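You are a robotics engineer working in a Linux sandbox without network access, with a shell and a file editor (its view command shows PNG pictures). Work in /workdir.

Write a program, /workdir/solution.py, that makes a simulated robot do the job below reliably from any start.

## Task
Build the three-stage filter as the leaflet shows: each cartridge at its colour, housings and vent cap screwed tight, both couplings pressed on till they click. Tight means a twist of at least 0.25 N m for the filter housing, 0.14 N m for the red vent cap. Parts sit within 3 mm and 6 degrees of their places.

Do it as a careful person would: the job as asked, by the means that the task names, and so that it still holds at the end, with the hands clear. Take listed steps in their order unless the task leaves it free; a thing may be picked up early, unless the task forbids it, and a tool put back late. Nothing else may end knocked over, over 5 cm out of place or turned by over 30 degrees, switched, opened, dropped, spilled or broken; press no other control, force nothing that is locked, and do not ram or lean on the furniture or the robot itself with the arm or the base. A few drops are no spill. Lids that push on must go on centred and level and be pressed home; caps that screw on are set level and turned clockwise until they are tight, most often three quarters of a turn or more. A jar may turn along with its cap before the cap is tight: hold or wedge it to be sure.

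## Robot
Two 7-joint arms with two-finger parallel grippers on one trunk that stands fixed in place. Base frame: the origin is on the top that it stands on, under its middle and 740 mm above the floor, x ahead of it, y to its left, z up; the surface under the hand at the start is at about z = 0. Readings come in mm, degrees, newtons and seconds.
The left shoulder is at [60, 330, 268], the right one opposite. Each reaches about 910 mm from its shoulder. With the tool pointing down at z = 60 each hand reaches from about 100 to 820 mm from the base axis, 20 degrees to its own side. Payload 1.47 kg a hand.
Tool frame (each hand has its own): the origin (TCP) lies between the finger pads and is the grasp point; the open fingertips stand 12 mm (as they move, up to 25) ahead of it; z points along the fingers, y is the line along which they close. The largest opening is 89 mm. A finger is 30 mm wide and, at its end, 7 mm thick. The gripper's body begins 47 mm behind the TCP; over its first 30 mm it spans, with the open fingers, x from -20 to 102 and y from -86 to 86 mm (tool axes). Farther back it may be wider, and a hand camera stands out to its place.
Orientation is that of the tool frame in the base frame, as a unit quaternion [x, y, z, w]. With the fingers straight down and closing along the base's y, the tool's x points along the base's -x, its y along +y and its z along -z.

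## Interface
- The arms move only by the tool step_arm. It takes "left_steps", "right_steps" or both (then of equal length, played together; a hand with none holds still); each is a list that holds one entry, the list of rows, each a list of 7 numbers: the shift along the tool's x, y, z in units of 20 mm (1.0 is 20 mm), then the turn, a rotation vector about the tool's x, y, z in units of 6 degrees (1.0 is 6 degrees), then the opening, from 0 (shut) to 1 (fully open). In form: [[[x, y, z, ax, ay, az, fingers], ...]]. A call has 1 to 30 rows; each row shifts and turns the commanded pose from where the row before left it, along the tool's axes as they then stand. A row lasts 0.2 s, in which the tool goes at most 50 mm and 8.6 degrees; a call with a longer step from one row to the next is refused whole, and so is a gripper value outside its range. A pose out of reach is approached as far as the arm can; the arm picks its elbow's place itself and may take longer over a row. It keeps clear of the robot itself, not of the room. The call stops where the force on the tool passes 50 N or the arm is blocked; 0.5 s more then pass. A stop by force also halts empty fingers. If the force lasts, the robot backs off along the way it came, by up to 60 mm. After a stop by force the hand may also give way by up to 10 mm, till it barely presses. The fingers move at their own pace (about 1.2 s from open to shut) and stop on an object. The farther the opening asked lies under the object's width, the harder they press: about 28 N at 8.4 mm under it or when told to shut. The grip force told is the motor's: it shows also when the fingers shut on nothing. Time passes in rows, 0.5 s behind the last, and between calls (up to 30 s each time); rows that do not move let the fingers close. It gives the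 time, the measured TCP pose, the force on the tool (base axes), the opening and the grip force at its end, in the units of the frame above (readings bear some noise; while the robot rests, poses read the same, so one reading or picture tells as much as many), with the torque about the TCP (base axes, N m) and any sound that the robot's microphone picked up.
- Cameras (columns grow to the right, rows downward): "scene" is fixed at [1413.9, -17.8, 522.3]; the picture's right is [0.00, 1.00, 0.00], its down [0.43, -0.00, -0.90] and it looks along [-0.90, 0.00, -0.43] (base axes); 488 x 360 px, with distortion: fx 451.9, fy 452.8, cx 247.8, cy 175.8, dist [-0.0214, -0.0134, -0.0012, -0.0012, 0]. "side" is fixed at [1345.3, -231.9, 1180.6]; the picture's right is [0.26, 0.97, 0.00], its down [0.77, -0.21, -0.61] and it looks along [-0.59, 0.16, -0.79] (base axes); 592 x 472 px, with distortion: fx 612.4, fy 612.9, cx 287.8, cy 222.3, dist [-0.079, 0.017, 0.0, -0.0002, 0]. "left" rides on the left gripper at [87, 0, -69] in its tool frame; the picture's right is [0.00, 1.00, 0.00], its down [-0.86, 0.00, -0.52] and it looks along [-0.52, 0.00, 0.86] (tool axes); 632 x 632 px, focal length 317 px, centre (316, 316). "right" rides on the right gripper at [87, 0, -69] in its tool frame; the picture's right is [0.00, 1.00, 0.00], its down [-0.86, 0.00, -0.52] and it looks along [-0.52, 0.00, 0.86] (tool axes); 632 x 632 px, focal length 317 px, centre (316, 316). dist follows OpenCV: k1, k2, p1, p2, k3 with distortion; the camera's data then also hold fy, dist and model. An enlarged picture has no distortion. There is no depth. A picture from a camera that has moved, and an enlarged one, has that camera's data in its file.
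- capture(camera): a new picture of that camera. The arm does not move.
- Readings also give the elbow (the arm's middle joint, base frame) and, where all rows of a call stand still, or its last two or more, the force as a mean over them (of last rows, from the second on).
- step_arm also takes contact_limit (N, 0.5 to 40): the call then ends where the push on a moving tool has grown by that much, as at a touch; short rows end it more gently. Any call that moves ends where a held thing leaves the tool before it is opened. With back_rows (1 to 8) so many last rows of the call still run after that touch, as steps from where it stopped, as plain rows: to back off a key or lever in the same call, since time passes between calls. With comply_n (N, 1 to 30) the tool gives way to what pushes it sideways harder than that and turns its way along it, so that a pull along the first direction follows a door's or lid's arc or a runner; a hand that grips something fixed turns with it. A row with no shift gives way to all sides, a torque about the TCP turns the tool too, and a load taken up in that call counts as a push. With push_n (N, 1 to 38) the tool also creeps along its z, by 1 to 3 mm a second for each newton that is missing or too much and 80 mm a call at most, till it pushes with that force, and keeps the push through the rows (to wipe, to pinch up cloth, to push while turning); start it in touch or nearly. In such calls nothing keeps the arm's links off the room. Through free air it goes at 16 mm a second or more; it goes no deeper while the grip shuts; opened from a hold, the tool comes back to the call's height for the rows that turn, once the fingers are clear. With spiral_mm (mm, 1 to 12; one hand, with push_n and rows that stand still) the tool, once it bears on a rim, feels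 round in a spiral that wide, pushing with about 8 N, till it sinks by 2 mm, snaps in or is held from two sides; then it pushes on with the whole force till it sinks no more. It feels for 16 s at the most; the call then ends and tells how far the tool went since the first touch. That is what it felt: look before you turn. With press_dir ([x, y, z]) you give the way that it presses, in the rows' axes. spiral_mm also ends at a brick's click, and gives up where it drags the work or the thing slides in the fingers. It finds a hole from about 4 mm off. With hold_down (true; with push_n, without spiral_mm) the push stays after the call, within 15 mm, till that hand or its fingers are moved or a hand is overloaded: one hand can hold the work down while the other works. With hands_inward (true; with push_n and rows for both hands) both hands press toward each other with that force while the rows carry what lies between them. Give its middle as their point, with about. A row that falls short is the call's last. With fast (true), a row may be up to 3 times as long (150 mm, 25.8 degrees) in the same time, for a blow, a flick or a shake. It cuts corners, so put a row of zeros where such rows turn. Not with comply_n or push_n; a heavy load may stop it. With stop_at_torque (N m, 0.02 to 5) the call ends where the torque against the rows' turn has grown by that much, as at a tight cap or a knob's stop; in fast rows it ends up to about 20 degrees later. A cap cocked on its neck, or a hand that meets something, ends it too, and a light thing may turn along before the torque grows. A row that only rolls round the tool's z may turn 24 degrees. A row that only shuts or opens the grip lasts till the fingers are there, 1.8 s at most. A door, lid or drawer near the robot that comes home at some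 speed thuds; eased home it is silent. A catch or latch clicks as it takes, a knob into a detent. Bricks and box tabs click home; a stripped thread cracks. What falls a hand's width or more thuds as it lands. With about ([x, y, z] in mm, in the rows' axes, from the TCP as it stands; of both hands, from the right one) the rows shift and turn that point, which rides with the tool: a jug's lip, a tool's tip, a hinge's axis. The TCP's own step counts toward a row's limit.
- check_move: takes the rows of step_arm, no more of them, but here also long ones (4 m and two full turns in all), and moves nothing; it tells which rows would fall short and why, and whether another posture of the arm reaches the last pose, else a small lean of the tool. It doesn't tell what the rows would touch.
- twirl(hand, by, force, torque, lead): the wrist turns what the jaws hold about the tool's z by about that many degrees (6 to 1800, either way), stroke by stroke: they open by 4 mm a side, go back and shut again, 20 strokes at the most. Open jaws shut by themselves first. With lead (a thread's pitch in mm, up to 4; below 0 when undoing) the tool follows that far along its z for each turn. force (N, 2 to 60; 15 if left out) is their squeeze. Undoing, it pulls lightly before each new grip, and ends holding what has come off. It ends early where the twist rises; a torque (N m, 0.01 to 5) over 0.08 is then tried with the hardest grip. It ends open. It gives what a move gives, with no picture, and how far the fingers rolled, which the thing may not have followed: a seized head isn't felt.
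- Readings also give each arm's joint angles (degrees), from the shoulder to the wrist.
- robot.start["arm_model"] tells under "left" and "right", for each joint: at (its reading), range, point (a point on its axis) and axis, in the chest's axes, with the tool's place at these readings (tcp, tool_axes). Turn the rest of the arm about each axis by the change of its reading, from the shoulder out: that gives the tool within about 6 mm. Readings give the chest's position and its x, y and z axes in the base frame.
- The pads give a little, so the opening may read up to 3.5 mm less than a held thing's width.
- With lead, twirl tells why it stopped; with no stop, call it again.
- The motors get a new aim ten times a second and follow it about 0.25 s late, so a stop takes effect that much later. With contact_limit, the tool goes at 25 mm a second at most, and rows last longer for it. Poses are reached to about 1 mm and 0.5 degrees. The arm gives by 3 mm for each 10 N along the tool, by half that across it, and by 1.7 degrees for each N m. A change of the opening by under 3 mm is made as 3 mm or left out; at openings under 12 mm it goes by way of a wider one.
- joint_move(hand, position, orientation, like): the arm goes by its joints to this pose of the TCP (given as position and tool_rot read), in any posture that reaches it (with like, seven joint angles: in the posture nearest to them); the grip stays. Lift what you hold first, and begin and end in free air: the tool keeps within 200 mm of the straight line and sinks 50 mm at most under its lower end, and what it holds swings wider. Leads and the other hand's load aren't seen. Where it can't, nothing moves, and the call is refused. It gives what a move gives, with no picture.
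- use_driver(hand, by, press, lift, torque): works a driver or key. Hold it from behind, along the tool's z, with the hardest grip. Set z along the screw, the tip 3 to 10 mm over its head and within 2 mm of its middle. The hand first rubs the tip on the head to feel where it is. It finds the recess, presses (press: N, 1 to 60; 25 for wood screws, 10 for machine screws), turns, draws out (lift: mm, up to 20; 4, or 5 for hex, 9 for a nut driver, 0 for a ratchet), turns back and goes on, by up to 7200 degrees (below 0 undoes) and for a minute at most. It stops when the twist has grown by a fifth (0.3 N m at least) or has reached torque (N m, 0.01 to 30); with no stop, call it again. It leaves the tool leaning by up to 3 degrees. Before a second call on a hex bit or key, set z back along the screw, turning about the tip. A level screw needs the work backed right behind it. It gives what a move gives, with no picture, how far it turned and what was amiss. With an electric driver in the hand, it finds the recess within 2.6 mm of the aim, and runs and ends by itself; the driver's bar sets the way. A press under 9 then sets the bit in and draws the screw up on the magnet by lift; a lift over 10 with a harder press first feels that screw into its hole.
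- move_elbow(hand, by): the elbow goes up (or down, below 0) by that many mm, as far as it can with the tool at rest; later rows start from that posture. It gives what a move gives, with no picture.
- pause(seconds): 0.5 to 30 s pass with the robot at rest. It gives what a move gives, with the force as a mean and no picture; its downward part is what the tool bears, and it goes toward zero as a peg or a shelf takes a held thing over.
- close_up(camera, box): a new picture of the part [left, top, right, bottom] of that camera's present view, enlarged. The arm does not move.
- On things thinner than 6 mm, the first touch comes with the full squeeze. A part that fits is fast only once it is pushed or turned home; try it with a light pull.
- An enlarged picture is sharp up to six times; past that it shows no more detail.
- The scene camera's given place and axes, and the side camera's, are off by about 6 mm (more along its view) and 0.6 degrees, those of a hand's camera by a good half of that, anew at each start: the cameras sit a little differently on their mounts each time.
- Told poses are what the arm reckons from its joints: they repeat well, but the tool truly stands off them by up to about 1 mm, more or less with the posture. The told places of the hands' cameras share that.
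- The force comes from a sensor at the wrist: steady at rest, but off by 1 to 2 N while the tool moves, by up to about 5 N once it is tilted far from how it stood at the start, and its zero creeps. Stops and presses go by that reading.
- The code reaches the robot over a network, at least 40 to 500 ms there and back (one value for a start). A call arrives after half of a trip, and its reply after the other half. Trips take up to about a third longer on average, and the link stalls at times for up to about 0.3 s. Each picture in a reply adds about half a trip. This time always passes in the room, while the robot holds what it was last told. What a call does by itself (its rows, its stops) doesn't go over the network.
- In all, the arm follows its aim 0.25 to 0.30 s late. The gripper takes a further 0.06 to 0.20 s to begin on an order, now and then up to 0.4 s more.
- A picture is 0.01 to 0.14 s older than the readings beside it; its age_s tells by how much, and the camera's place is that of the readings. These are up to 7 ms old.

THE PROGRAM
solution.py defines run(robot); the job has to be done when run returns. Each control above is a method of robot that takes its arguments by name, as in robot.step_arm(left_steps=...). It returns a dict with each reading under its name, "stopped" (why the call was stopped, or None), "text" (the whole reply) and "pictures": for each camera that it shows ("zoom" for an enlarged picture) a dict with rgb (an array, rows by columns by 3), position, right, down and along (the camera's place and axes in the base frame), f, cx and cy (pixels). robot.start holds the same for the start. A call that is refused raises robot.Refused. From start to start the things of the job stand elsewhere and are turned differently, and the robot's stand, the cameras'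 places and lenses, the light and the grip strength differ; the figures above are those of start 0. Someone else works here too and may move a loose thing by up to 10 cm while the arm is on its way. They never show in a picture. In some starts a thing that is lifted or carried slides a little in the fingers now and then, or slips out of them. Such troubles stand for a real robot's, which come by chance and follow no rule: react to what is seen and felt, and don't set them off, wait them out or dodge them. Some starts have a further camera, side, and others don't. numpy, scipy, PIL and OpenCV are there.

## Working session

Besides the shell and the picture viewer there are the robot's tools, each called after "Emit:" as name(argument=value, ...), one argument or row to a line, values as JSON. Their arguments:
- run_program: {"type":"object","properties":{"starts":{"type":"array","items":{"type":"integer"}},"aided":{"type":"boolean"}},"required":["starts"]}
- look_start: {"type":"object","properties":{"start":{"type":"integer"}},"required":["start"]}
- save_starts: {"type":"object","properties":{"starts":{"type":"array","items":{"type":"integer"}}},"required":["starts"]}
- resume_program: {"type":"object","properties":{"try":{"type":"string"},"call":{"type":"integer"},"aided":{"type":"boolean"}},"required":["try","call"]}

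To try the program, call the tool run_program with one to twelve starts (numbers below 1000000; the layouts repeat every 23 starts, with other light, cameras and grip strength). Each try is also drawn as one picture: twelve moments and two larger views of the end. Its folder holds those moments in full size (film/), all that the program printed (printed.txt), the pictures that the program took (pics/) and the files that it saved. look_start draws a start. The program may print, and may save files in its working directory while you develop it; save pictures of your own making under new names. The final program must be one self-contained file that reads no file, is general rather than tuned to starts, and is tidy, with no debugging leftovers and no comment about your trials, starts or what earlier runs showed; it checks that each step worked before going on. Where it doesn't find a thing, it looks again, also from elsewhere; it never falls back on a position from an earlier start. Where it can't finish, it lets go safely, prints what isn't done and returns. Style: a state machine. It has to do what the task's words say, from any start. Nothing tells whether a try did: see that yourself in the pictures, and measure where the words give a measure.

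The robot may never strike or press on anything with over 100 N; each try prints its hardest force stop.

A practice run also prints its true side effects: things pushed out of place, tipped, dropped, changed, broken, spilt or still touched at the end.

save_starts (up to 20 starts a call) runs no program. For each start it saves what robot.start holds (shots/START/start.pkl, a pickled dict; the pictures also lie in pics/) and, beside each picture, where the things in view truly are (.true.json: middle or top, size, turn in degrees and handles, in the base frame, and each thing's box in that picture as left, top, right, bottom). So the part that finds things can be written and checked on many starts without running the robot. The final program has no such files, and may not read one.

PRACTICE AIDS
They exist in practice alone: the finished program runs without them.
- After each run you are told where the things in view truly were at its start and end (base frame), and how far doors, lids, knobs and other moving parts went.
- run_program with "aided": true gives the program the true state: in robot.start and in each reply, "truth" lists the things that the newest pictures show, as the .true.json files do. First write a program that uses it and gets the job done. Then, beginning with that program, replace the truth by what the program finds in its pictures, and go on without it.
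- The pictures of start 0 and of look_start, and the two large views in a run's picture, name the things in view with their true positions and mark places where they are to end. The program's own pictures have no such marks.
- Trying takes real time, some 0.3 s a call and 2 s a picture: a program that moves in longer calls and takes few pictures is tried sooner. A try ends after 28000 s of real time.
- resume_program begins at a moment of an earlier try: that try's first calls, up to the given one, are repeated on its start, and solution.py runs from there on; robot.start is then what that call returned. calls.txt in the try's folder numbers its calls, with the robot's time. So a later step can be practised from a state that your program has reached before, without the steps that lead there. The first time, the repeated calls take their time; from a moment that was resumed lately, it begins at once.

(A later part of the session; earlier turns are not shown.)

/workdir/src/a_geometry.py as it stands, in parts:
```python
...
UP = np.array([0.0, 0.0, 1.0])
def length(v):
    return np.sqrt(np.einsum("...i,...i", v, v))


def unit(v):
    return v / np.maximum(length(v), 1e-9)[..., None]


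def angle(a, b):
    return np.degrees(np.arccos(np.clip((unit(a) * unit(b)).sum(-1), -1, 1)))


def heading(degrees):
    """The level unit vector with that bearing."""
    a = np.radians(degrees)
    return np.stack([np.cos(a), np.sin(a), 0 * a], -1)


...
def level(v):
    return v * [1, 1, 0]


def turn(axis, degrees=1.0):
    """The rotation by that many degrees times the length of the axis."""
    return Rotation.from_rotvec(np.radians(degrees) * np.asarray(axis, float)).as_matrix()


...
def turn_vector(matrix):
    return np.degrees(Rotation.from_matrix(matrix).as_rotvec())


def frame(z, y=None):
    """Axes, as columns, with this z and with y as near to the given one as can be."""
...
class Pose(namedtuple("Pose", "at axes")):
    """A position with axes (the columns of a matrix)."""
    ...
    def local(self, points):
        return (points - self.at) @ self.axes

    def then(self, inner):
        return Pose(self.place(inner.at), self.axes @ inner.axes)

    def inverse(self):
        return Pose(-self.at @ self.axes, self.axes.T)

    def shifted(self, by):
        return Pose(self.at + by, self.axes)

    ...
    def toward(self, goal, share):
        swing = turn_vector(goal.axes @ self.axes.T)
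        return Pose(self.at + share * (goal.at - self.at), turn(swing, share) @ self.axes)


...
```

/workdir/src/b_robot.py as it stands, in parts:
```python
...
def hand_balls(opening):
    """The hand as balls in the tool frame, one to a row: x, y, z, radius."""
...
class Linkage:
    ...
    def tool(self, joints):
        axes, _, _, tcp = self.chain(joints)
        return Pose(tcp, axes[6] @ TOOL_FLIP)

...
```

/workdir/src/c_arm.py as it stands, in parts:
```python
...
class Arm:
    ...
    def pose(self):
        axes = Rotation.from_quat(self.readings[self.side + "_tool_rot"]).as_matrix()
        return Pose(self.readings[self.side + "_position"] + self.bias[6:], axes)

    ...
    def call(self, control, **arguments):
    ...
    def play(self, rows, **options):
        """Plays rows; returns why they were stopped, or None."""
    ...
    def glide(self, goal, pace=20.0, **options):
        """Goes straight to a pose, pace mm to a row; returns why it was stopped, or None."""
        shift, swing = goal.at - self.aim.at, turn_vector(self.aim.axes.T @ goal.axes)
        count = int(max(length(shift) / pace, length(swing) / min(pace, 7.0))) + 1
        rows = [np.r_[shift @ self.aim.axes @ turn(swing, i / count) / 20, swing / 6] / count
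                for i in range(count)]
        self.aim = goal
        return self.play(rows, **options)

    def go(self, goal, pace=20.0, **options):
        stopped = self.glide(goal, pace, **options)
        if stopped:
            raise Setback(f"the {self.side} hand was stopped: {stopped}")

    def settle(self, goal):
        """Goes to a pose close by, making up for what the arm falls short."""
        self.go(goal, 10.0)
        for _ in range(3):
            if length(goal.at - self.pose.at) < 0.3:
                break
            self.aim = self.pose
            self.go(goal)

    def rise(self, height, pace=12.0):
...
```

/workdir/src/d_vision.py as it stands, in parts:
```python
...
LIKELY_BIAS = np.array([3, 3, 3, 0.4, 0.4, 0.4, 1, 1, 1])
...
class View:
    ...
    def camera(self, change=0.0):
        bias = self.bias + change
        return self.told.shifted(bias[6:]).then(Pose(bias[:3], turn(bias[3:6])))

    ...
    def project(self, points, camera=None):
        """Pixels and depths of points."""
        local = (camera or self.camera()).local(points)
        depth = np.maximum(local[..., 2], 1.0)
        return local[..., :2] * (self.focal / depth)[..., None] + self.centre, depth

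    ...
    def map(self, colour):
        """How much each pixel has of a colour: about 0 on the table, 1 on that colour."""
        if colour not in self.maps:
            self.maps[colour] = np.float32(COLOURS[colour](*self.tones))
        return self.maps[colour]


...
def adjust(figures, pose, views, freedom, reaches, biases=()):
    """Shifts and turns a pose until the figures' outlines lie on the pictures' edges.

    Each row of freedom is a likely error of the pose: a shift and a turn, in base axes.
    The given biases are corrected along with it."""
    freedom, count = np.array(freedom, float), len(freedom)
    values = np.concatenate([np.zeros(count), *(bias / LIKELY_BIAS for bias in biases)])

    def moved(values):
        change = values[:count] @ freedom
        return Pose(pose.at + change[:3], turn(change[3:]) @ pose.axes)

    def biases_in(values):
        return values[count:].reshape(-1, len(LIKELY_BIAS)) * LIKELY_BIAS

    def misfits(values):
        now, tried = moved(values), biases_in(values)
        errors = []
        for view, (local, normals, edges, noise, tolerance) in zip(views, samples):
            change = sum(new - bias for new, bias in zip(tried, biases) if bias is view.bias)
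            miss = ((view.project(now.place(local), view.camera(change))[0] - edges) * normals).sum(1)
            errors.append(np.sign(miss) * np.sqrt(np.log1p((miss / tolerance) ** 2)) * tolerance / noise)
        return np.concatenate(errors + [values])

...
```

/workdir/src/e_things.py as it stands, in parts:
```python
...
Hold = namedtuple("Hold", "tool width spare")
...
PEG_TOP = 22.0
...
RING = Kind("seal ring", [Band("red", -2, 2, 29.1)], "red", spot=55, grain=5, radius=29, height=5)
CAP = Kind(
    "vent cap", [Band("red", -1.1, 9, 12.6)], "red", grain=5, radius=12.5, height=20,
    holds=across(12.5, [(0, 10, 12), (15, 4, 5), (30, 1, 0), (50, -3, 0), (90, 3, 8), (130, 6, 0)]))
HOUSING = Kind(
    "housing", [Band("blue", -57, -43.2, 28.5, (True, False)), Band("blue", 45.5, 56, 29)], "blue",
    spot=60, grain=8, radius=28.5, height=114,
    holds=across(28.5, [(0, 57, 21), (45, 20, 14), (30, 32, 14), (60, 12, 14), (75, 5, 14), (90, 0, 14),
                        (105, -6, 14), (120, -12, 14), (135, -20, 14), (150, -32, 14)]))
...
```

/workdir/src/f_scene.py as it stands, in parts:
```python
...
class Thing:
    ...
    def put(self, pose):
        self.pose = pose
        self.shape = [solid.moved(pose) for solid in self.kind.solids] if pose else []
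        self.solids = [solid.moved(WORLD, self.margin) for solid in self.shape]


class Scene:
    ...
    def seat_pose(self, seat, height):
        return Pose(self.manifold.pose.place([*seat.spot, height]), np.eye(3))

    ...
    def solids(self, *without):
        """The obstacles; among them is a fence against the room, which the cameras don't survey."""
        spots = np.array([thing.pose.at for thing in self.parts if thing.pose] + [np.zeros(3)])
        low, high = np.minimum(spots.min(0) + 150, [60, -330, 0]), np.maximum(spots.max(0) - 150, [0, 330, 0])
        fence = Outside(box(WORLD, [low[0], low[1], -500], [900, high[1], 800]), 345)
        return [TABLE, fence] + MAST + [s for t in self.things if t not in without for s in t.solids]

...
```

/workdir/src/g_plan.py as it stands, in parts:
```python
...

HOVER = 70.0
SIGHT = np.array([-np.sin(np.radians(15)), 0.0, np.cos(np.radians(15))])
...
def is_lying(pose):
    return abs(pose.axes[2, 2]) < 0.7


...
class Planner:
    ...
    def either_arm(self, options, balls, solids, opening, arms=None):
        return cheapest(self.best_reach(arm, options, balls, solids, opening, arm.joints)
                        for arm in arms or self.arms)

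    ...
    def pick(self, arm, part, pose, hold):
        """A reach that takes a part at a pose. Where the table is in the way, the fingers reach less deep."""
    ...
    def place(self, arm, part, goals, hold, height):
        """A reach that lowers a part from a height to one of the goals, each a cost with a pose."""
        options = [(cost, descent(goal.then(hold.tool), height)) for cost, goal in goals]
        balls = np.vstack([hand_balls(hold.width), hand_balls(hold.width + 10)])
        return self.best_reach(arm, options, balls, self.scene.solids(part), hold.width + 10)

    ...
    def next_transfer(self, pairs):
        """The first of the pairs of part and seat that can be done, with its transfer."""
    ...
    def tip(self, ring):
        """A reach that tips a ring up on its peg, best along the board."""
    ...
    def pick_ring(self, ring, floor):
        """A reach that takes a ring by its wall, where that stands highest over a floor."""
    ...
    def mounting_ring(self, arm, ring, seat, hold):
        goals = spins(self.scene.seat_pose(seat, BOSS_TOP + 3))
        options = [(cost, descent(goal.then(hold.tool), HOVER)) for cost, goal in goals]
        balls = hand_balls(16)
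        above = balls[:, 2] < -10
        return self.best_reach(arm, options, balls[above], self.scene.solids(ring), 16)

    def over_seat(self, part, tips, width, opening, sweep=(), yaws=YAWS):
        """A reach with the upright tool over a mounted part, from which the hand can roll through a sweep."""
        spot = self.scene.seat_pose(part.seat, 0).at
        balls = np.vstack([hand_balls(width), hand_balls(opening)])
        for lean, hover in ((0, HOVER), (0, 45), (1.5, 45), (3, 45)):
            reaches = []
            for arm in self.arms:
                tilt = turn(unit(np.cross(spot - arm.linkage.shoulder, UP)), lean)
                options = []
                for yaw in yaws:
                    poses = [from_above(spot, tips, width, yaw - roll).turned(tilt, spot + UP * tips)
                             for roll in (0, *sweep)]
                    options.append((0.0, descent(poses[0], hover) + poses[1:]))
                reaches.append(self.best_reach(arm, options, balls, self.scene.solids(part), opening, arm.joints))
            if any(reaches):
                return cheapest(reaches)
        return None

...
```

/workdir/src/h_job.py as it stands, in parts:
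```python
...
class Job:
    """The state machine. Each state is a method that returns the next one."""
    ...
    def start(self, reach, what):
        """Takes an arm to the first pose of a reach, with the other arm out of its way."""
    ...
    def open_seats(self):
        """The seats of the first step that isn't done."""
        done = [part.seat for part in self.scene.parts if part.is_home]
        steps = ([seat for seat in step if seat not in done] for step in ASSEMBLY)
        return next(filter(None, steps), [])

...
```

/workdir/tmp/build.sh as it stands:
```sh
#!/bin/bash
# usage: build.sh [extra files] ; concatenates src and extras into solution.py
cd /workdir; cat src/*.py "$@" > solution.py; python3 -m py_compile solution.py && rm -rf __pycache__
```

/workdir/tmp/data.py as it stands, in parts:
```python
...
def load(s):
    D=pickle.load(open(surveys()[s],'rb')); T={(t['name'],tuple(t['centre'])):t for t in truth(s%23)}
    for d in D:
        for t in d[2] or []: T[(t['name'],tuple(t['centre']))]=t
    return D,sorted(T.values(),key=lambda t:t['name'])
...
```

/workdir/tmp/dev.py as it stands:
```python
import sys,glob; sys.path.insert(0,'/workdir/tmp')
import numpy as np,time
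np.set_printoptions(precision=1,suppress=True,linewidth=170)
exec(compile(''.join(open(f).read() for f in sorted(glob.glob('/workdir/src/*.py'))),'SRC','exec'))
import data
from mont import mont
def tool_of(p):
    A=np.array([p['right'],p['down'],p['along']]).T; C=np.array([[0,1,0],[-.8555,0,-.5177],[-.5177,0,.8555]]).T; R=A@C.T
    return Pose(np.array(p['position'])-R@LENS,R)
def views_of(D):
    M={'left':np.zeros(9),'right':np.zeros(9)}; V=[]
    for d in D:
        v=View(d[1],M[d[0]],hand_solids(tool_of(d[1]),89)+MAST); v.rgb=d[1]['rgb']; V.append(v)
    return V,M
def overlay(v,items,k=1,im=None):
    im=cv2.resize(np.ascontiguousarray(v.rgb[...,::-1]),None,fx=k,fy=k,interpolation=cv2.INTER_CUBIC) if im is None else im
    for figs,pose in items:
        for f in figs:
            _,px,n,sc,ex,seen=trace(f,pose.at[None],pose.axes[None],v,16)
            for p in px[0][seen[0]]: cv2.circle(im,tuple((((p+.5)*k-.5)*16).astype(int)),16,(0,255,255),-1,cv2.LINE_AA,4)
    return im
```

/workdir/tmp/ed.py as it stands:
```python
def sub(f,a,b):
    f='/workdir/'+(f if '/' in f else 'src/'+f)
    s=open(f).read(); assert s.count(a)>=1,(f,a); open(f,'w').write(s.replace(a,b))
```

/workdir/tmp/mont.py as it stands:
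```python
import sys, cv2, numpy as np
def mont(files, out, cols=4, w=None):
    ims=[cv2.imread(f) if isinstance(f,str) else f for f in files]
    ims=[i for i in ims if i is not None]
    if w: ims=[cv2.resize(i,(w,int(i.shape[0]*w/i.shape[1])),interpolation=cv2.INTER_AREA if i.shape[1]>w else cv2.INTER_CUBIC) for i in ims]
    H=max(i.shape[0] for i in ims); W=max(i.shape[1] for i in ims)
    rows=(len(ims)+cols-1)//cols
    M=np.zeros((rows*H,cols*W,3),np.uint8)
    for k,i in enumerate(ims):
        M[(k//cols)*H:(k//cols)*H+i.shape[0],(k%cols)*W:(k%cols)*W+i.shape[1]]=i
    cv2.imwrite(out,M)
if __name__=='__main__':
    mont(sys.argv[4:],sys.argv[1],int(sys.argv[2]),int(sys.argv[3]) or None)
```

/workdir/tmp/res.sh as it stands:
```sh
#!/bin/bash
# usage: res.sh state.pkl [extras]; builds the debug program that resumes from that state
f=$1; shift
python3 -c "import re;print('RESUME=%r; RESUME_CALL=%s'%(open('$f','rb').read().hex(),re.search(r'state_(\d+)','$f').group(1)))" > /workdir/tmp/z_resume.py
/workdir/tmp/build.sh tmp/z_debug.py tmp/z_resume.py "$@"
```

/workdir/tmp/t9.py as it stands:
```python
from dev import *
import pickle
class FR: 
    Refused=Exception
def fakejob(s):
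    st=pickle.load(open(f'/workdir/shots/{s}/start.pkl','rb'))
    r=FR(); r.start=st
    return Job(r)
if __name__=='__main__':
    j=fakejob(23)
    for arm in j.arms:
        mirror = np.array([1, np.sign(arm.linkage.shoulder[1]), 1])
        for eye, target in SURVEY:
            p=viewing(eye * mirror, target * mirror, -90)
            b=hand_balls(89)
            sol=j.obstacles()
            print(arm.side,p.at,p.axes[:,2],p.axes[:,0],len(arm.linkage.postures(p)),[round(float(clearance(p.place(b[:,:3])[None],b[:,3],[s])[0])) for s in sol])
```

```bash
cd /workdir && sed -n '/^set_on_seat call 92/,/^check/p' runs/036_start23/log.txt | cut -c1-150; sed -n '/^set_ring call 249/,/^check/p' runs/036_start24/log.txt | cut -c1-150;  sed -n '/^set_ring call 180/,/^check/p' runs/036_start24/log.txt | cut -c1-150; python3 tmp/mont.py tmp/o.png 4 480 runs/036_start23/d_003*.jpg runs/036_start23/d_027*.jpg runs/036_start24/d_015*.jpg runs/036_start24/d_016*.jpg
```

```text
set_on_seat call 92 t=172 vent cap
  003_set_on_seat vent cap ok=True sc=0.62 at [655.   60.3 102.9] tilt 1.6 moved [-1.6 -0.6 -1.9] 1.6 err [-2.  -0.7 -2.1] ttilt 0
    #96 step_arm right [652.7  56.8 110.9] F [-0.3 -0.1  0.4] o 24.9  
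    #97 step_arm right [652.6  56.9  94.2] F [ 0.2  0.3 -0.4] o 24.9  
    #98 step_arm right [652.4  56.7  93.8] F [0.  0.2 0. ] o 24.9  
    #99 step_arm right [652.8  57.7  93.8] F [-0.2  0.2 -0.5] o 24.9  
    #100 step_arm right [652.3  56.5  92.9] F [ 0.1  0.2 -0.2] o 24.9  
    #101 step_arm right [652.2  56.6  87.1] F [-0.2 -0.2  0. ] o 24.9 stopped in row 7 (right hand): the force on the tool changed by as much as was a
    #102 step_arm right [652.5  56.6  90.4] F [-0.2  0.2 -0.1] o 24.9  
    #103 step_arm right [654.7  57.   90.2] F [-0.2  0.2 -0.2] o 24.9  
    #104 step_arm right [653.8  57.5  90.5] F [-0.1 -0.1 -0.2] o 24.9  
    #105 step_arm right [653.2  56.6  90.5] F [-0.3  0.4  0. ] o 24.9  
    #106 step_arm right [654.6  57.1  89.1] F [-0.2  0.3  0.1] o 24.9  
    #107 step_arm right [655.   57.3  88.8] F [-0.4  0.3  0.5] o 24.9 stopped in row 5 (right hand): the force on the tool changed by as much as was a
    #108 step_arm right [654.5  56.7  91.7] F [-0.1  0.2 -0.3] o 24.9  
    #109 step_arm right [652.7  57.8  92.3] F [ 0.   0.3 -0.4] o 24.9  
    #110 step_arm right [653.   58.4  90.7] F [-0.3 -0.1  0.1] o 24.9  
    #111 step_arm right [653.8  57.3  92.3] F [-0.3  0.2 -0.2] o 24.9  
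    #112 step_arm right [653.4  58.4  92.2] F [-0.1 -0.1 -0.2] o 24.9  
    #113 step_arm right [653.4  58.1  88.8] F [-0.5  0.   0.6] o 24.9 stopped in row 6 (right hand): the force on the tool changed by as much as was a
    #114 step_arm right [653.4  58.5  91.6] F [-0.4  0.1 -0.2] o 24.9  
    #115 step_arm right [651.5  58.6  91.6] F [ 0.3  0.  -0.4] o 24.9  
    #116 step_arm right [652.2  57.1  92.2] F [-0.5  0.2 -0.3] o 24.9  
    #117 step_arm right [651.5  58.8  91.2] F [-0.3  0.3 -0.2] o 24.9  
    #118 step_arm right [652.5  58.5  92.2] F [-0.4  0.3 -0.3] o 24.9  
    #119 step_arm right [652.4  57.6  87.3] F [-0.8  0.   0.7] o 24.9 stopped in row 6 (right hand): the force on the tool changed by as much as was a
    #120 step_arm right [652.1  57.3  90.6] F [-0.4 -0.3 -0.1] o 24.9  
    #121 step_arm right [651.2  56.9  90.1] F [-0.4  0.3  0.2] o 24.9  
    #122 step_arm right [651.7  58.   90.5] F [-0.3 -0.2 -0.1] o 24.9  
    #123 step_arm right [651.3  56.   90.2] F [-0.1  0.3  0. ] o 24.9  
    #124 step_arm right [651.9  57.2  90.2] F [-0.1 -0.3 -0.3] o 24.9  
    #125 step_arm right [651.8  57.   86.4] F [-0.7 -0.1  0. ] o 24.9 stopped in row 6 (right hand): the force on the tool changed by as much as was a
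    #126 step_arm right [651.9  57.   86.5] F [-0.3 -0.1  0. ] o 34.8  
    #127 step_arm right [650.9  57.6 132.3] F [-1.  -0.1 -0.4] o 34.8  
screw_tight call 127 t=213 vent cap
    #132 step_arm left [655.4  59.8 150.8] F [-0.3 -0.5 -0.1] o 39.2  
    #133 step_arm left [656.   61.1 150.7] F [-0.4 -0.3  0. ] o 39.2  
    #134 step_arm left [656.7  60.8  88.2] F [-0.3 -0.6  0.2] o 39.2  
    #135 step_arm left [656.8  60.8  88.6] F [-0.2 -0.5  0.2] o 39.2  
    #136 step_arm left [656.3  61.8  88.8] F [ 0.  -0.4  0. ] o 39.2  
    #137 step_arm left [655.9  60.8  88.3] F [-0.4 -0.4 -0.3] o 39.2  
    #138 step_arm left [657.1  61.1  89. ] F [-0.4 -0.4  0.1] o 39.2  
    #139 step_arm left [657.3  61.4  81. ] F [-0.3 -0.5 -0.1] o 39.2  
    #140 twirl left [656.7  59.9  80.4] F [-0.2 -0.3 -0.2] o 38.1  ['fingers rolled: 360.0', 'strokes: 4'] j7 -5.2 
    #141 twirl left [657.3  60.   79.3] F [ 0.1 -0.5 -0.3] o 38.1  ['fingers rolled: 360.0', 'strokes: 4'] j7 -4.9 
    #142 twirl left [656.7  60.3  77.5] F [ 0.1 -0.7 -0.3] o 37.6 the twist at the wrist rose to the torque asked for ['fingers rolled: 350.0', 'strok
    #143 step_arm left [656.6  60.3  77.5] F [-0.1 -0.7 -0.3] o 37.6  
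    #144 step_arm left [656.9  60.4 147.5] F [ 0.1 -0.9 -0.3] o 37.6  
check call 144 t=332 vent cap
set_ring call 249 t=467 seal ring
  013_set_ring seal ring ok=True sc=0.77 at [475.2 -87.8  91. ] tilt 16.3 moved [-1.3 -0.8 -0. ] 2.1 err [-0.8 -0.8  1. ] ttilt 16
  014_set_ring seal ring ok=True sc=0.79 at [450.2  40.2 126.3] tilt 3.1 moved [ 0.5 -0.6  0.9] 3.1 err [-0.8 -0.8  1.3] ttilt 3
    #255 step_arm right [476.9  30.4 108.9] F [-0.3 -0.5 -0.1] o 11.9  
    #256 step_arm right [476.5  30.2 103.6] F [-0.3 -0.2  0. ] o 11.9  
    #257 step_arm right [477.3  30.8 103.5] F [-0.2 -0.4 -0.1] o 11.9  
    #258 step_arm right [476.7  30.  103.9] F [-0.2 -0.3 -0.2] o 11.9  
    #259 step_arm right [477.3  30.4 103.6] F [ 0.  -0.4 -0.2] o 11.9  
    #260 step_arm right [477.6  30.4  78.9] F [-0.1 -0.3 -0.1] o 11.6  
    #261 step_arm right [477.5  30.3  77.5] F [-0.3 -0.3 -0.1] o 11.6  
    #262 step_arm right [477.   30.6  77.4] F [ 1.1 -0.4 -0.2] o 11.6  
    #263 step_arm right [476.8  29.8  78. ] F [ 0.6 -0.4 -0.7] o 11.6  
    #264 step_arm right [477.1  30.9  78.3] F [ 1.1 -1.1 -0.2] o 11.6  
    #265 step_arm right [477.3  31.   77.6] F [ 0.4 -0.7  0. ] o 11.6 stopped in row 3 (right hand): the force on the tool changed by as much as was a
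    #266 step_arm right [477.8  30.5  78.5] F [ 1.9 -1.7  0.6] o 15.3  
    #267 step_arm right [476.8  30.9 148.8] F [-0.2 -0.4 -0.3] o 15.6  
press_ring call 267 t=488 seal ring
  015_press_ring seal ring ok=True sc=0.85 at [450.1  39.3  45.6] tilt 12.5 moved [ 0.2 -0.4  2.6] 12.5 err [ 0.1 -0.7  0.6] ttilt 13
    #271 step_arm right [449.3  40.2 131.5] F [-0.4 -0.6  0. ] o 49.6  
    #272 step_arm right [449.3  40.3 131.5] F [-0.4 -0.5 -0.1] o 46.2  
    #273 step_arm right [450.1  39.5 131.4] F [-0.4 -0.5  0. ] o 46.2  
    #274 step_arm right [449.6  39.   98.3] F [-0.4 -0.2 -0.4] o 46.2  
    #275 step_arm right [449.7  38.9  98.9] F [-0.3 -0.3 -0.1] o 46.2  
    #276 step_arm right [449.7  38.9  98.8] F [-0.3 -0.3  0. ] o 46.2  
    #277 step_arm right [449.7  38.8  97.7] F [-0.2 -0.3 -0.1] o 46.2  
    #278 step_arm right [450.2  39.6  98.8] F [-0.3 -0.4  0. ] o 46.2  
    #279 step_arm right [450.1  39.4  79.3] F [-0.3 -0.3  0. ] o 46.2  
    #280 step_arm right [450.2  39.9  72.8] F [-0.6 -0.9  1.6] o 46.2 stopped in row 14 (right hand): the force on the tool changed by as much as was 
    #281 step_arm right [450.3  39.  143.3] F [-0.4 -0.4 -0.5] o 46.2  
check call 281 t=509 seal ring
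set_ring call 180 t=369 seal ring
  007_set_ring seal ring ok=True sc=0.78 at [389.2 -99.   90.8] tilt 14.0 moved [-1.3  0.5  0.6] 4.2 err [-0.8 -0.   0.8] ttilt 14
  008_set_ring seal ring ok=True sc=0.78 at [359.   38.9 124.1] tilt 0.1 moved [-0.6 -0.3 -0.4] 0.2 err [-1.  -0.1  0.1] ttilt 0
    #186 step_arm left [388.6  44.5 109.3] F [ 0.3 -0.8  0.2] o 11.6  
    #187 step_arm left [389.   44.6 103.9] F [ 0.2 -0.5  0.5] o 11.6  
    #188 step_arm left [389.   44.8 105. ] F [ 0.3 -0.6  0.1] o 11.6  
    #189 step_arm left [389.   44.7 104.9] F [ 0.2 -0.7  0.1] o 11.6  
    #190 step_arm left [388.1  43.9 103.9] F [ 0.  -0.5  0. ] o 11.6  
    #191 step_arm left [388.7  44.6  79. ] F [-0.1 -0.5  0.1] o 11.6  
    #192 step_arm left [388.7  44.4  77.9] F [ 0.1 -0.7  0.2] o 11.6  
    #193 step_arm left [389.4  43.9  79.2] F [-0.1 -0.9  0.2] o 11.6  
    #194 step_arm left [388.6  44.9  78.1] F [ 0.1 -0.6  0.2] o 11.6  
    #195 step_arm left [388.5  44.9  78.1] F [ 0.  -0.6  0.2] o 11.6  
    #196 step_arm left [388.9  45.   74. ] F [ 0.3 -0.7  0.5] o 11.6 stopped in row 12 (left hand): the force on the tool changed by as much as was as
    #197 step_arm left [389.4  44.9  74.1] F [ 2.3 -0.2  0.1] o 15.3  
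    #198 step_arm left [388.8  44.7 144.4] F [ 0.1 -0.7  0.3] o 15.6  
press_ring call 198 t=391 seal ring
  009_press_ring seal ring ok=True sc=0.61 at [359.3  39.   36.8] tilt 0.9 moved [-0.7 -0.6 -6.2] 0.9 err [ 0.3  0.  -0.2] ttilt 0
    #202 step_arm left [359.7  39.6 131.5] F [ 0.1 -0.5  0. ] o 49.6  
    #203 step_arm left [359.7  39.6 131.5] F [ 0.  -0.4  0.1] o 46.2  
    #204 step_arm left [360.5  40.7 131.3] F [ 0.2 -0.6 -0.1] o 46.2  
    #205 step_arm left [359.7  40.9  99.3] F [ 0.1 -0.4  0. ] o 46.2  
    #206 step_arm left [359.8  40.9  99.6] F [ 0.1 -0.4  0.1] o 46.2  
    #207 step_arm left [360.8  40.3  99.1] F [-0.1 -0.3  0.2] o 46.2  
    #208 step_arm left [359.2  39.6  99.3] F [ 0.3 -0.5  0.2] o 46.2  
    #209 step_arm left [360.3  40.5  99.3] F [ 0.4 -0.6  0. ] o 46.2  
    #210 step_arm left [360.1  40.7  79. ] F [ 0.2 -0.8  0.2] o 46.2  
    #211 step_arm left [360.1  41.3  62.2] F [-0.7  0.8  3. ] o 46.9  
    #212 step_arm left [359.7  41.7 131.5] F [ 0.1 -0.5  0.1] o 46.2  
check call 212 t=412 seal ring
```

View /workdir/tmp/o.png

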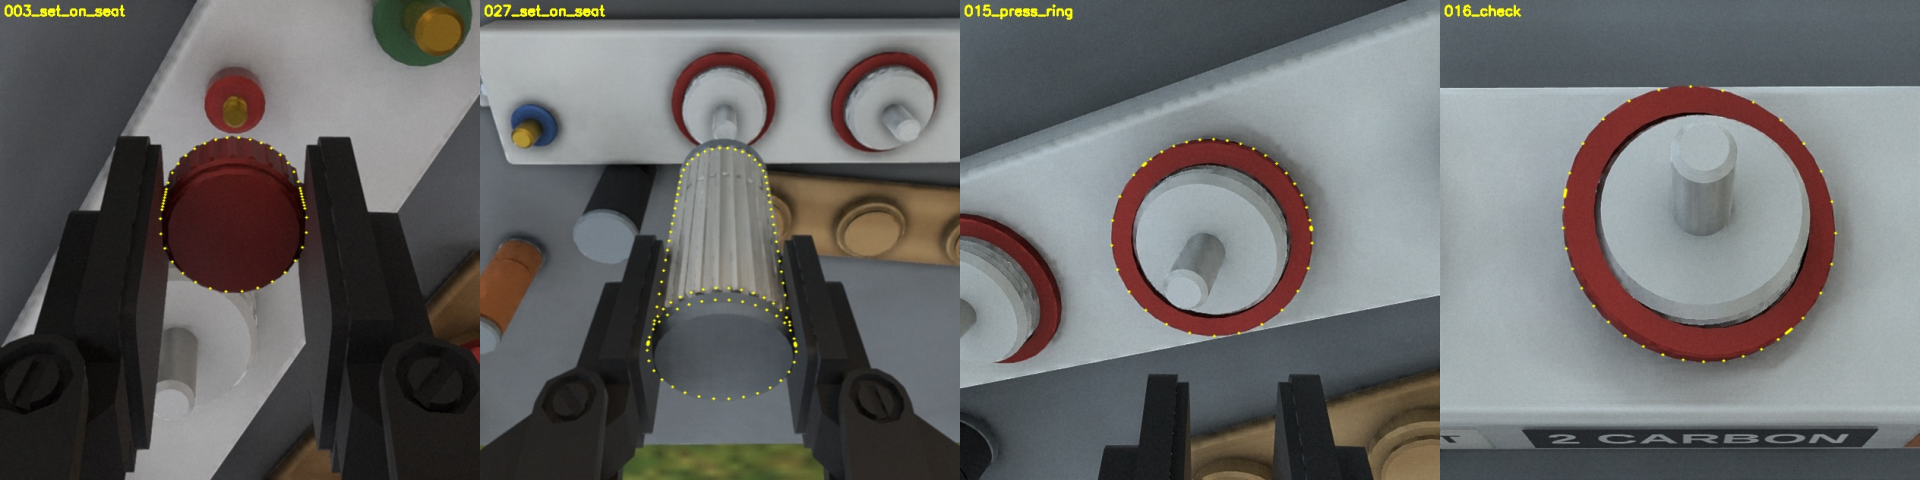

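```bash
cd /workdir && cat > tmp/t_servo.py <<'E'

def collect(s):
    rng=np.random.default_rng(1); sc=s.scene; out=[]
    for arm,spot,sl in((s.arms[1],(650,40,200),0),(s.arms[0],(400,40,200),40)):
        p=Pose(np.array(spot,float),turn([0,1,0],-sl)@frame(-UP,heading(70)))
        s.start(s.planner.either_arm([(0,[p])],hand_balls(89),sc.solids(),89,[arm]),'x')
        def mv(d,pace=10,tag='',**k):
            arm.glide(arm.aim.shifted(np.array(d,float)),pace,**k); print(tag,np.round(d,2),'err',np.round(arm.pose.at-arm.aim.at,2),np.round(turn_vector(arm.pose.axes@arm.aim.axes.T),2))
        mv([0,0,0]); mv([0,0,0]); arm.call('pause',seconds=2); print('pause',np.round(arm.pose.at-arm.aim.at,2))
        for d in([.3,0,0],[.3,0,0],[.3,0,0],[-.3,0,0],[-.3,0,0],[0,.3,0],[0,.3,0],[0,-.3,0],[0,0,-5],[0,0,-5],[.3,0,-5],[0,.3,-5],[-.3,-.3,-5],[0,0,5],[0,0,-5],[0,0,-2],[0,0,-2],[0,0,-1],[0,0,-1]): mv(d)
        for d in([0,0,20],[0,0,-5],[0,0,-5],[0,0,-5],[0,0,-5]): mv(d,1.0,'slow',contact_limit=5)
    return None
collect.__name__='collect'
Job.choose=collect
E
tmp/res.sh runs/036_start23/state_66.pkl tmp/t_servo.py
```

```text
(no output)
```

Emit:
resume_program(
  try="032_start23",
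  call=66,
)

```text
start 23: the program ran to its end; ended at 193 s after 62 calls; force stops 0; side effects: none; picture: runs/037_start23/film.png
truly, at the start (base frame, mm): red seal ring middle [430.0, -57.0, 21.0], turned -6.0 degrees; white sediment cartridge middle [168.0, -73.0, 42.0], turned 154.0 degrees; red seal ring middle [515.0, -66.0, 21.0], turned -6.0 degrees; black carbon cartridge middle [345.0, -19.0, 42.0], turned 165.0 degrees; red seal ring middle [599.0, -75.0, 21.0], turned -6.0 degrees; orange ceramic cartridge middle [247.0, -98.0, 42.0], turned -162.0 degrees; filter housing middle [857.0, 59.0, 29.0], turned -76.0 degrees; filter housing middle [871.0, -83.0, 29.0], turned -77.0 degrees; filter housing middle [745.0, -193.0, 29.0], turned 42.0 degrees; blue hose coupling middle [197.0, 36.0, 13.0], turned 46.0 degrees; green hose coupling middle [188.0, 241.0, 13.0], turned -109.0 degrees; red vent cap middle [600.0, -209.0, 10.0], turned -119.0 degrees; filter leaflet middle [615.0, 300.0, 133.0], turned 12.0 degrees; seal board middle [515.0, -66.0, 11.0], turned -6.0 degrees
truly, at the end (base frame, mm): red seal ring middle [430.0, -57.0, 21.0], turned -6.0 degrees; white sediment cartridge middle [168.0, -73.0, 42.0], turned 154.0 degrees; red seal ring middle [515.0, -66.0, 21.0], turned -6.0 degrees; black carbon cartridge middle [345.0, -19.0, 42.0], turned 165.0 degrees; red seal ring middle [599.0, -75.0, 21.0], turned -6.0 degrees; orange ceramic cartridge middle [247.0, -98.0, 42.0], turned -162.0 degrees; filter housing middle [857.0, 59.0, 29.0], turned -76.0 degrees; filter housing middle [871.0, -83.0, 29.0], turned -77.0 degrees; filter housing middle [745.0, -193.0, 29.0], turned 42.0 degrees; blue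 hose coupling middle [197.0, 36.0, 13.0], turned 46.0 degrees; green hose coupling middle [188.0, 241.0, 13.0], turned -109.0 degrees; red vent cap middle [600.0, -209.0, 10.0], turned -119.0 degrees; seal board middle [515.0, -66.0, 11.0], turned -6.0 degrees; filter leaflet middle [615.0, 300.0, 133.0], turned 12.0 degrees
 -0.  -0. ]
 [-0.3  0.   0. ] err [ 0.1 -0.1 -0.1] [ 0.1 -0.  -0. ]
 [-0.3  0.   0. ] err [ 0.4 -0.1 -0.1] [ 0.1 -0.  -0. ]
 [0.  0.3 0. ] err [ 0.4 -0.4 -0.1] [ 0.1 -0.  -0. ]
 [0.  0.3 0. ] err [ 0.2 -0.1 -0.2] [ 0.1 -0.  -0. ]
 [ 0.  -0.3  0. ] err [ 0.3  0.1 -0.1] [ 0.1 -0.  -0. ]
 [ 0  0 -5] err [ 0.4 -0.   0.3] [ 0.1 -0.  -0. ]
 [ 0  0 -5] err [ 0.1 -0.  -0.1] [ 0.1 -0.  -0. ]
 [ 0.3  0.  -5. ] err [ 0.   0.5 -0. ] [ 0.1 -0.1 -0. ]
 [ 0.   0.3 -5. ] err [-0.3  0.1  0.1] [ 0.1 -0.  -0. ]
 [-0.3 -0.3 -5. ] err [-0.3 -0.3  0.6] [ 0.1 -0.1 -0. ]
 [0 0 5] err [ 0.  -0.4 -0.3] [ 0.1 -0.  -0. ]
 [ 0  0 -5] err [-0.2 -0.2 -0. ] [ 0.1 -0.  -0. ]
 [ 0  0 -2] err [-0.1 -0.3  0.4] [ 0.1 -0.  -0. ]
 [ 0  0 -2] err [-0.2 -0.1 -0. ] [ 0.1 -0.  -0. ]
 [ 0  0 -1] err [-0.2 -0.4 -0.2] [ 0.1 -0.  -0. ]
 [ 0  0 -1] err [-0.1 -0.3 -0.1] [ 0.1 -0.  -0. ]
slow [ 0  0 20] err [ 0.  -0.1  1.1] [ 0.1 -0.  -0. ]
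slow [ 0  0 -5] err [0.2 0.2 1.6] [ 0.1 -0.  -0. ]
slow [ 0  0 -5] err [0.  0.1 1.8] [ 0.1 -0.  -0. ]
slow [ 0  0 -5] err [-0.3  0.1  1.6] [ 0.1 -0.  -0. ]
slow [ 0  0 -5] err [-0.2  0.2  1.7] [ 0.1 -0.  -0. ]
 [0 0 0] err [ 0.5  0.1 -0.1] [-0.1 -0.  -0. ]
 [0 0 0] err [ 0.4  0.1 -0.1] [-0.1 -0.  -0. ]
pause [ 0.4  0.1 -0.1]
 [0.3 0.  0. ] err [ 0.1  0.1 -0.1] [-0.1 -0.  -0. ]
 [0.3 0.  0. ] err [-0.2  0.1 -0.1] [-0.1 -0.  -0. ]
 [0.3 0.  0. ] err [-0.5  0.1 -0.1] [-0.1 -0.  -0. ]
 [-0.3  0.   0. ] err [-0.2  0.1 -0.1] [-0.1 -0.  -0. ]
 [-0.3  0.   0. ] err [ 0.1  0.1 -0.1] [-0.1 -0.  -0. ]
 [0.  0.3 0. ] err [ 0.1 -0.2 -0.1] [-0.1 -0.  -0. ]
 [0.  0.3 0. ] err [ 0.1 -0.5 -0.1] [-0.1 -0.  -0. ]
 [ 0.  -0.3  0. ] err [ 0.1 -0.2 -0.1] [-0.1 -0.  -0. ]
 [ 0  0 -5] err [ 0.4  0.  -0.4] [-0.2 -0.1 -0.1]
 [ 0  0 -5] err [ 0.1 -0.2  0.4] [-0.1 -0.  -0. ]
 [ 0.3  0.  -5. ] err [-0.1  0.  -0.7] [-0.1 -0.  -0. ]
 [ 0.   0.3 -5. ] err [ 0.5  0.2 -0.2] [-0.1 -0.1 -0. ]
 [-0.3 -0.3 -5. ] err [ 0.  -0.2 -0.2] [ 0.  -0.1  0.1]
 [0 0 5] err [-0.3  0.7 -0.1] [-0.1 -0.  -0. ]
 [ 0  0 -5] err [-0.2  0.3  0. ] [-0.1  0.   0.1]
 [ 0  0 -2] err [-0.1  0.2 -0.3] [-0.1 -0.  -0. ]
 [ 0  0 -2] err [-0.2  0.3  0.4] [-0.1 -0.  -0. ]
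 [ 0  0 -1] err [-0.1  0.1  0.4] [-0.1 -0.  -0. ]
 [ 0  0 -1] err [-0.1  0.3  0.3] [-0.1 -0.  -0. ]
slow [ 0  0 20] err [ 0.8 -0.2  0.3] [-0.1 -0.  -0. ]
slow [ 0  0 -5] err [ 1.   0.  -0.3] [-0.1 -0.  -0. ]
slow [ 0  0 -5] err [ 1.1 -0.2  0. ] [-0.1 -0.  -0. ]
slow [ 0  0 -5] err [ 0.3 -0.4  0.2] [-0.1 -0.  -0. ]
slow [ 0  0 -5] err [ 0.2 -0.5  0.9] [-0.1 -0.  -0. ]
```

```bash
cd /workdir && cat > tmp/t_servo.py <<'E'

def collect(s):
    rng=np.random.default_rng(1); sc=s.scene; out=[]
    for arm,spot,sl in((s.arms[1],(650,40,200),0),):
        p=Pose(np.array(spot,float),turn([0,1,0],-sl)@frame(-UP,heading(70)))
        s.start(s.planner.either_arm([(0,[p])],hand_balls(89),sc.solids(),89,[arm]),'x')
        def rows(v,n,**k):
            a=arm.pose; arm.play([np.r_[0,0,v,0,0,0]]*n,**k); print(v,n,k,'asked',round(v*n*20,2),'got',np.round(a.local(arm.pose.at),2).tolist())
        rows(.004,30); rows(.004,30); rows(.0149,30); rows(-.0149,30); rows(.0449,30); rows(-.0449,30)
        rows(.0449,30,contact_limit=5); rows(-.0449,30,contact_limit=5)
        arm.aim=arm.pose; E=[]
        for i in range(16):
            arm.glide(arm.aim.shifted(UP*(5 if i%4==0 else -2)),10,contact_limit=5); E.append(arm.pose.at-arm.aim.at)
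        print(np.array(E).T)
    return None
collect.__name__='collect'
Job.choose=collect
E
tmp/res.sh runs/036_start23/state_66.pkl tmp/t_servo.py
```

```text
(no output)
```

Emit:
resume_program(
  try="032_start23",
  call=66,
)

```text
start 23: the program ran to its end; ended at 182 s after 27 calls; force stops 0; side effects: none; picture: runs/038_start23/film.png
truly, at the start (base frame, mm): red seal ring middle [430.0, -57.0, 21.0], turned -6.0 degrees; white sediment cartridge middle [168.0, -73.0, 42.0], turned 154.0 degrees; red seal ring middle [515.0, -66.0, 21.0], turned -6.0 degrees; black carbon cartridge middle [345.0, -19.0, 42.0], turned 165.0 degrees; red seal ring middle [599.0, -75.0, 21.0], turned -6.0 degrees; orange ceramic cartridge middle [247.0, -98.0, 42.0], turned -162.0 degrees; filter housing middle [857.0, 59.0, 29.0], turned -76.0 degrees; filter housing middle [871.0, -83.0, 29.0], turned -77.0 degrees; filter housing middle [745.0, -193.0, 29.0], turned 42.0 degrees; blue hose coupling middle [197.0, 36.0, 13.0], turned 46.0 degrees; green hose coupling middle [188.0, 241.0, 13.0], turned -109.0 degrees; red vent cap middle [600.0, -209.0, 10.0], turned -119.0 degrees; filter leaflet middle [615.0, 300.0, 133.0], turned 12.0 degrees; seal board middle [515.0, -66.0, 11.0], turned -6.0 degrees
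truly, at the end (base frame, mm): red seal ring middle [430.0, -57.0, 21.0], turned -6.0 degrees; white sediment cartridge middle [168.0, -73.0, 42.0], turned 154.0 degrees; red seal ring middle [515.0, -66.0, 21.0], turned -6.0 degrees; black carbon cartridge middle [345.0, -19.0, 42.0], turned 165.0 degrees; red seal ring middle [599.0, -75.0, 21.0], turned -6.0 degrees; orange ceramic cartridge middle [247.0, -98.0, 42.0], turned -162.0 degrees; filter housing middle [857.0, 59.0, 29.0], turned -76.0 degrees; filter housing middle [871.0, -83.0, 29.0], turned -77.0 degrees; filter housing middle [745.0, -193.0, 29.0], turned 42.0 degrees; blue hose coupling middle [197.0, 36.0, 13.0], turned 46.0 degrees; green hose coupling middle [188.0, 241.0, 13.0], turned -109.0 degrees; red vent cap middle [600.0, -209.0, 10.0], turned -119.0 degrees; seal board middle [515.0, -66.0, 11.0], turned -6.0 degrees; filter leaflet middle [615.0, 300.0, 133.0], turned 12.0 degrees
0.004 30 {} asked 2.4 got [0.44, 0.07, 2.7]
0.004 30 {} asked 2.4 got [-0.3, -0.21, 3.2]
0.0149 30 {} asked 8.94 got [0.08, -0.01, 9.2]
-0.0149 30 {} asked -8.94 got [-0.18, -0.27, -9.0]
0.0449 30 {} asked 26.94 got [-0.04, 0.06, 26.6]
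-0.0449 30 {} asked -26.94 got [-0.42, 0.42, -27.3]
0.0449 30 {'contact_limit': 5} asked 26.94 got [0.26, -0.26, 27.5]
-0.0449 30 {'contact_limit': 5} asked -26.94 got [0.46, 0.21, -27.4]
[[ 0.2  0.3  0.2  0.2  0.   0.4  0.1  0.4  0.3  0.   0.2  0.4  0.4  0.2  0.4  0.3]
 [ 0.   0.1  0.1  0.2  0.1 -0.1  0.   0.1  0.1  0.   0.   0.1 -0.2 -0.2 -0.2 -0.3]
 [-0.4 -0.3  0.  -0.1 -0.8  0.  -0.2  0.5 -0.6 -0.5 -0.1 -0.1  0.4 -0.1  0.4  0. ]]
```

```bash
cd /workdir && grep -h "lies on the row" runs/036_start23/log.txt | head -1 | cut -c60-500; python3 - <<'E'
import sys; sys.path.insert(0,'tmp')
from ed import sub
sub('c_arm.py','''        self.aim = goal
        return self.play(rows, **options)
''','''        start, self.aim = self.aim, goal
        stopped = self.play(rows, **options)
        if stopped and "lies on the row's line" in stopped and length(shift) > 0.5:
            self.aim = start.toward(goal, (self.pose.at - start.at) @ shift / (shift @ shift))
        return stopped
''')
sub('c_arm.py','''    def settle(self, goal):
        """Goes to a pose close by, making up for what the arm falls short."""
        self.go(goal, 10.0)
        for _ in range(3):
            if length(goal.at - self.pose.at) < 0.3:
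                break
            self.aim = self.pose
            self.go(goal)
''','''    def settle(self, goal, pace=10.0, **options):
        """Goes to a pose close by, making up for it if the arm is off by more than it scatters."""
        self.go(goal, pace, **options)
        miss = self.pose.at - goal.at
        if length(miss) > 0.9:
            self.aim = goal.shifted(0.8 * miss)
            self.go(goal)
''')
sub('d_vision.py','''    The given biases are corrected along with it."""
    freedom, count = np.array(freedom, float), len(freedom)
    values = np.concatenate([np.zeros(count), *(bias / LIKELY_BIAS for bias in biases)])
''','''    The given biases are corrected along with it, and the outlines may swell or shrink a little."""
    freedom, count = np.array(freedom, float), len(freedom)
    values = np.concatenate([np.zeros(count + 1), *(bias / LIKELY_BIAS for bias in biases)])
''')
sub('d_vision.py','values[count:].reshape','values[count + 1:].reshape')
sub('d_vision.py','''            miss = ((view.project(now.place(local), view.camera(change))[0] - edges) * normals).sum(1)
''','''            pixels, depth = view.project(now.place(local), view.camera(change))
            miss = ((pixels - edges) * normals).sum(1) + 0.3 * values[count] * view.focal / depth
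''')
sub('g_plan.py','HOVER = 70.0','HOVER = 95.0')
sub('g_plan.py','((0, HOVER), (0, 45), (1.5, 45), (3, 45))','((0, 70), (0, 45), (1.5, 45), (3, 45))')
E
cd tmp; cat > t7.py <<'E'
from t9 import *
def scene(l):
    j=fakejob(l); S=j.scene
    for t,p in zip(S.things,pickle.load(open(f'scene{l}.pkl','rb'))):
        if p is None: p=(np.array([212,93,23.5]),np.eye(3))
        p=Pose(*p)
        if t.kind is CAP: p=Pose(level(p.at)+UP*10,np.eye(3))
        t.put(p)
    return j,S,j.planner
SW=[-25, -50, -75, -25, 25, 50, 75]
if __name__=='__main__':
  for l in map(int,sys.argv[1:]):
    j,S,P=scene(l); t0=time.time(); line=f'{l}:'
    while j.open_seats():
        seats=j.open_seats(); k=seats[0].kind
        pairs=[(p,s) for s in seats for p in S.parts if p.kind is s.kind and not p.seat]
        if k is RING:
            p,seat=pairs[0]; r=P.tip(p)
            if not r: line+=' TIPFAIL'
            else:
                tw=unit(level(r.poses[-1].at-r.poses[-2].at)); p.put(Pose(p.pose.at+10*tw,turn(np.cross(UP,tw),18)))
                r=P.pick_ring(p,PEG_TOP)
                if not r: line+=' RPICKFAIL'
                else:
                    m=P.mounting_ring(r.arm,p,seat,Hold(p.pose.inverse().then(r.poses[-1]),12,0)); line+=' r'+r.arm.side[0]+('' if m else 'MOUNTFAIL')
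        else:
            r=P.next_transfer(pairs)
            if not r: line+=f' {k.name[:3]}FAIL'; p,seat=pairs[0]
            else:
                p,seat,t=r
                line+=f" {p.kind.name[:3]} {t.pick.arm.side[0]}{angle(t.hold.tool.axes[:,2],-UP):.0f}"+('' if t.stop is None else 'S'+('l' if is_lying(t.stop) else 'u'))
        p.seat=seat; p.put(S.seat_pose(seat,seat.rests)); k=p.kind
        if k is CAP: f=P.over_seat(p,56,25,39,SW)
        elif k is HOUSING: f=P.over_seat(p,140,57,71,SW)
        elif k is RING: f=P.over_seat(p,39,50,50,[],[0,90,180,270])
        elif 'coup' in k.name: f=P.over_seat(p,46,25,38,[30,60,90])
        else: f=True
        if not f: line+=' NOFASTEN'
        p.put(S.seat_pose(seat,seat.ends)); p.is_home=True
    print(line,round(time.time()-t0),flush=True)
E
export OMP_NUM_THREADS=1; (timeout 550 python3 t7.py 0 1 2 3 4 5 6 7 8 9 10 11 > a.txt 2>&1 &  timeout 550 python3 t7.py 12 13 14 15 16 17 18 19 20 21 22 > b.txt 2>&1; wait); cat a.txt b.txt
```

```text
. ] o 24.9 stopped in row 7 (right hand): the force on the tool changed by as much as was asked; the commanded pose now lies on the row's line, as far along as the tool got 
0: ven r15 rr rl rl whi l0 bla l0 ora l0 hou r90 hou r75 hou l105Sl blu r50 gre r50 12
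1: ven r15 rr rr rr whi l0 bla l0 ora l0 hou l45 hou r75 hou r150Sl blu l50 gre r50 11
2: ven l0 rl rl rl whi l45 bla l0 ora l15 hou l60 hou l75 hou l75 blu l90Sl greFAIL 12
3: ven r15 rr rr rr whi l0 bla l0 ora l0 hou r45 hou r120Sl houFAIL blu l50 gre r50 15
4: ven r30 rr rr rr whi l0 bla l0 ora l0 hou r45 hou r90 hou l105Sl blu l50 gre r90Sl 12
5: ven r0 rr rr rr whi l0 bla l0 ora l0 hou r75 hou r60 hou r60 blu l70 gre r50 12
6: ven r15 rr rr rr whi l0 bla l0 ora l0 hou r90 hou r45 hou l45 blu l50 gre r90Sl 12
7: ven r15 rr rr rr whi l0 bla l0 ora l0 hou r45 hou l45 hou l75 blu l50 gre r20 11
8: ven r0 rl rl rl whi r0 bla l0 ora l15 hou r60 hou r45 hou r45 gre r50 blu r110Sl 13
9: ven r0 rl rr rr whi l0 bla l0 ora l0 hou r75 hou r45 hou l45 blu r50 gre l50 15
10: ven r15 rr rr rr whi l0 bla r0 ora l0 hou r90 hou r75 hou r120Sl blu r70 gre r50 16
11: ven r30 rr rr rr whi l0 bla l0 ora l0 hou r90 hou r45 houFAIL blu l50 gre r0 15
12: ven r0 rr rr rr whi l0 bla l0 ora l0 hou r45 hou l45 hou r90 blu l50 gre l20 9
13: ven r0 rr rr rr whi l0 bla l0 ora l0 hou r45 hou r45 hou r90 blu r70 gre r90Sl 14
14: ven r15 rl rl rl whi l0 bla l0 ora l0 hou r90 hou r45 hou r45 gre r70 blu l90Sl 13
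15: ven r0 rr rr rl whi l0 bla l0 ora l0 hou l0 hou r90 hou r75Sl blu l50 gre l0 9
16: ven r0 rr rr rr whi l0 bla l0 ora l0 hou r45 hou r75 hou r60 blu r70 gre r0 9
17: ven l0 rl rl rl whi l30 bla l0 ora l0 hou l60 hou l60 hou l90 blu r50 gre l35 9
18: ven l0 rr rl rr whi l0 bla l0 ora l0 hou l90 hou l60 hou r120Sl blu l50 gre r90Sl 15
19: ven r0 rr rl rl whi r0 bla l0 ora l0 hou r45 hou r45 hou r45 blu r70 gre l90Sl 11
20: ven r15 rl rr rr whi l0 bla l0 ora l0 hou l45 hou r0 hou r120Sl blu r90Sl gre r90Sl 19
21: ven r15 rr rr rr whi l0 bla r0 ora l0 hou r45 hou r45 hou r90 blu l50 gre r50 11
22: ven r15 rr rr rr whi l0 bla l0 ora l0 hou r45 hou r45 hou r45 blu l50 gre r70 11
```

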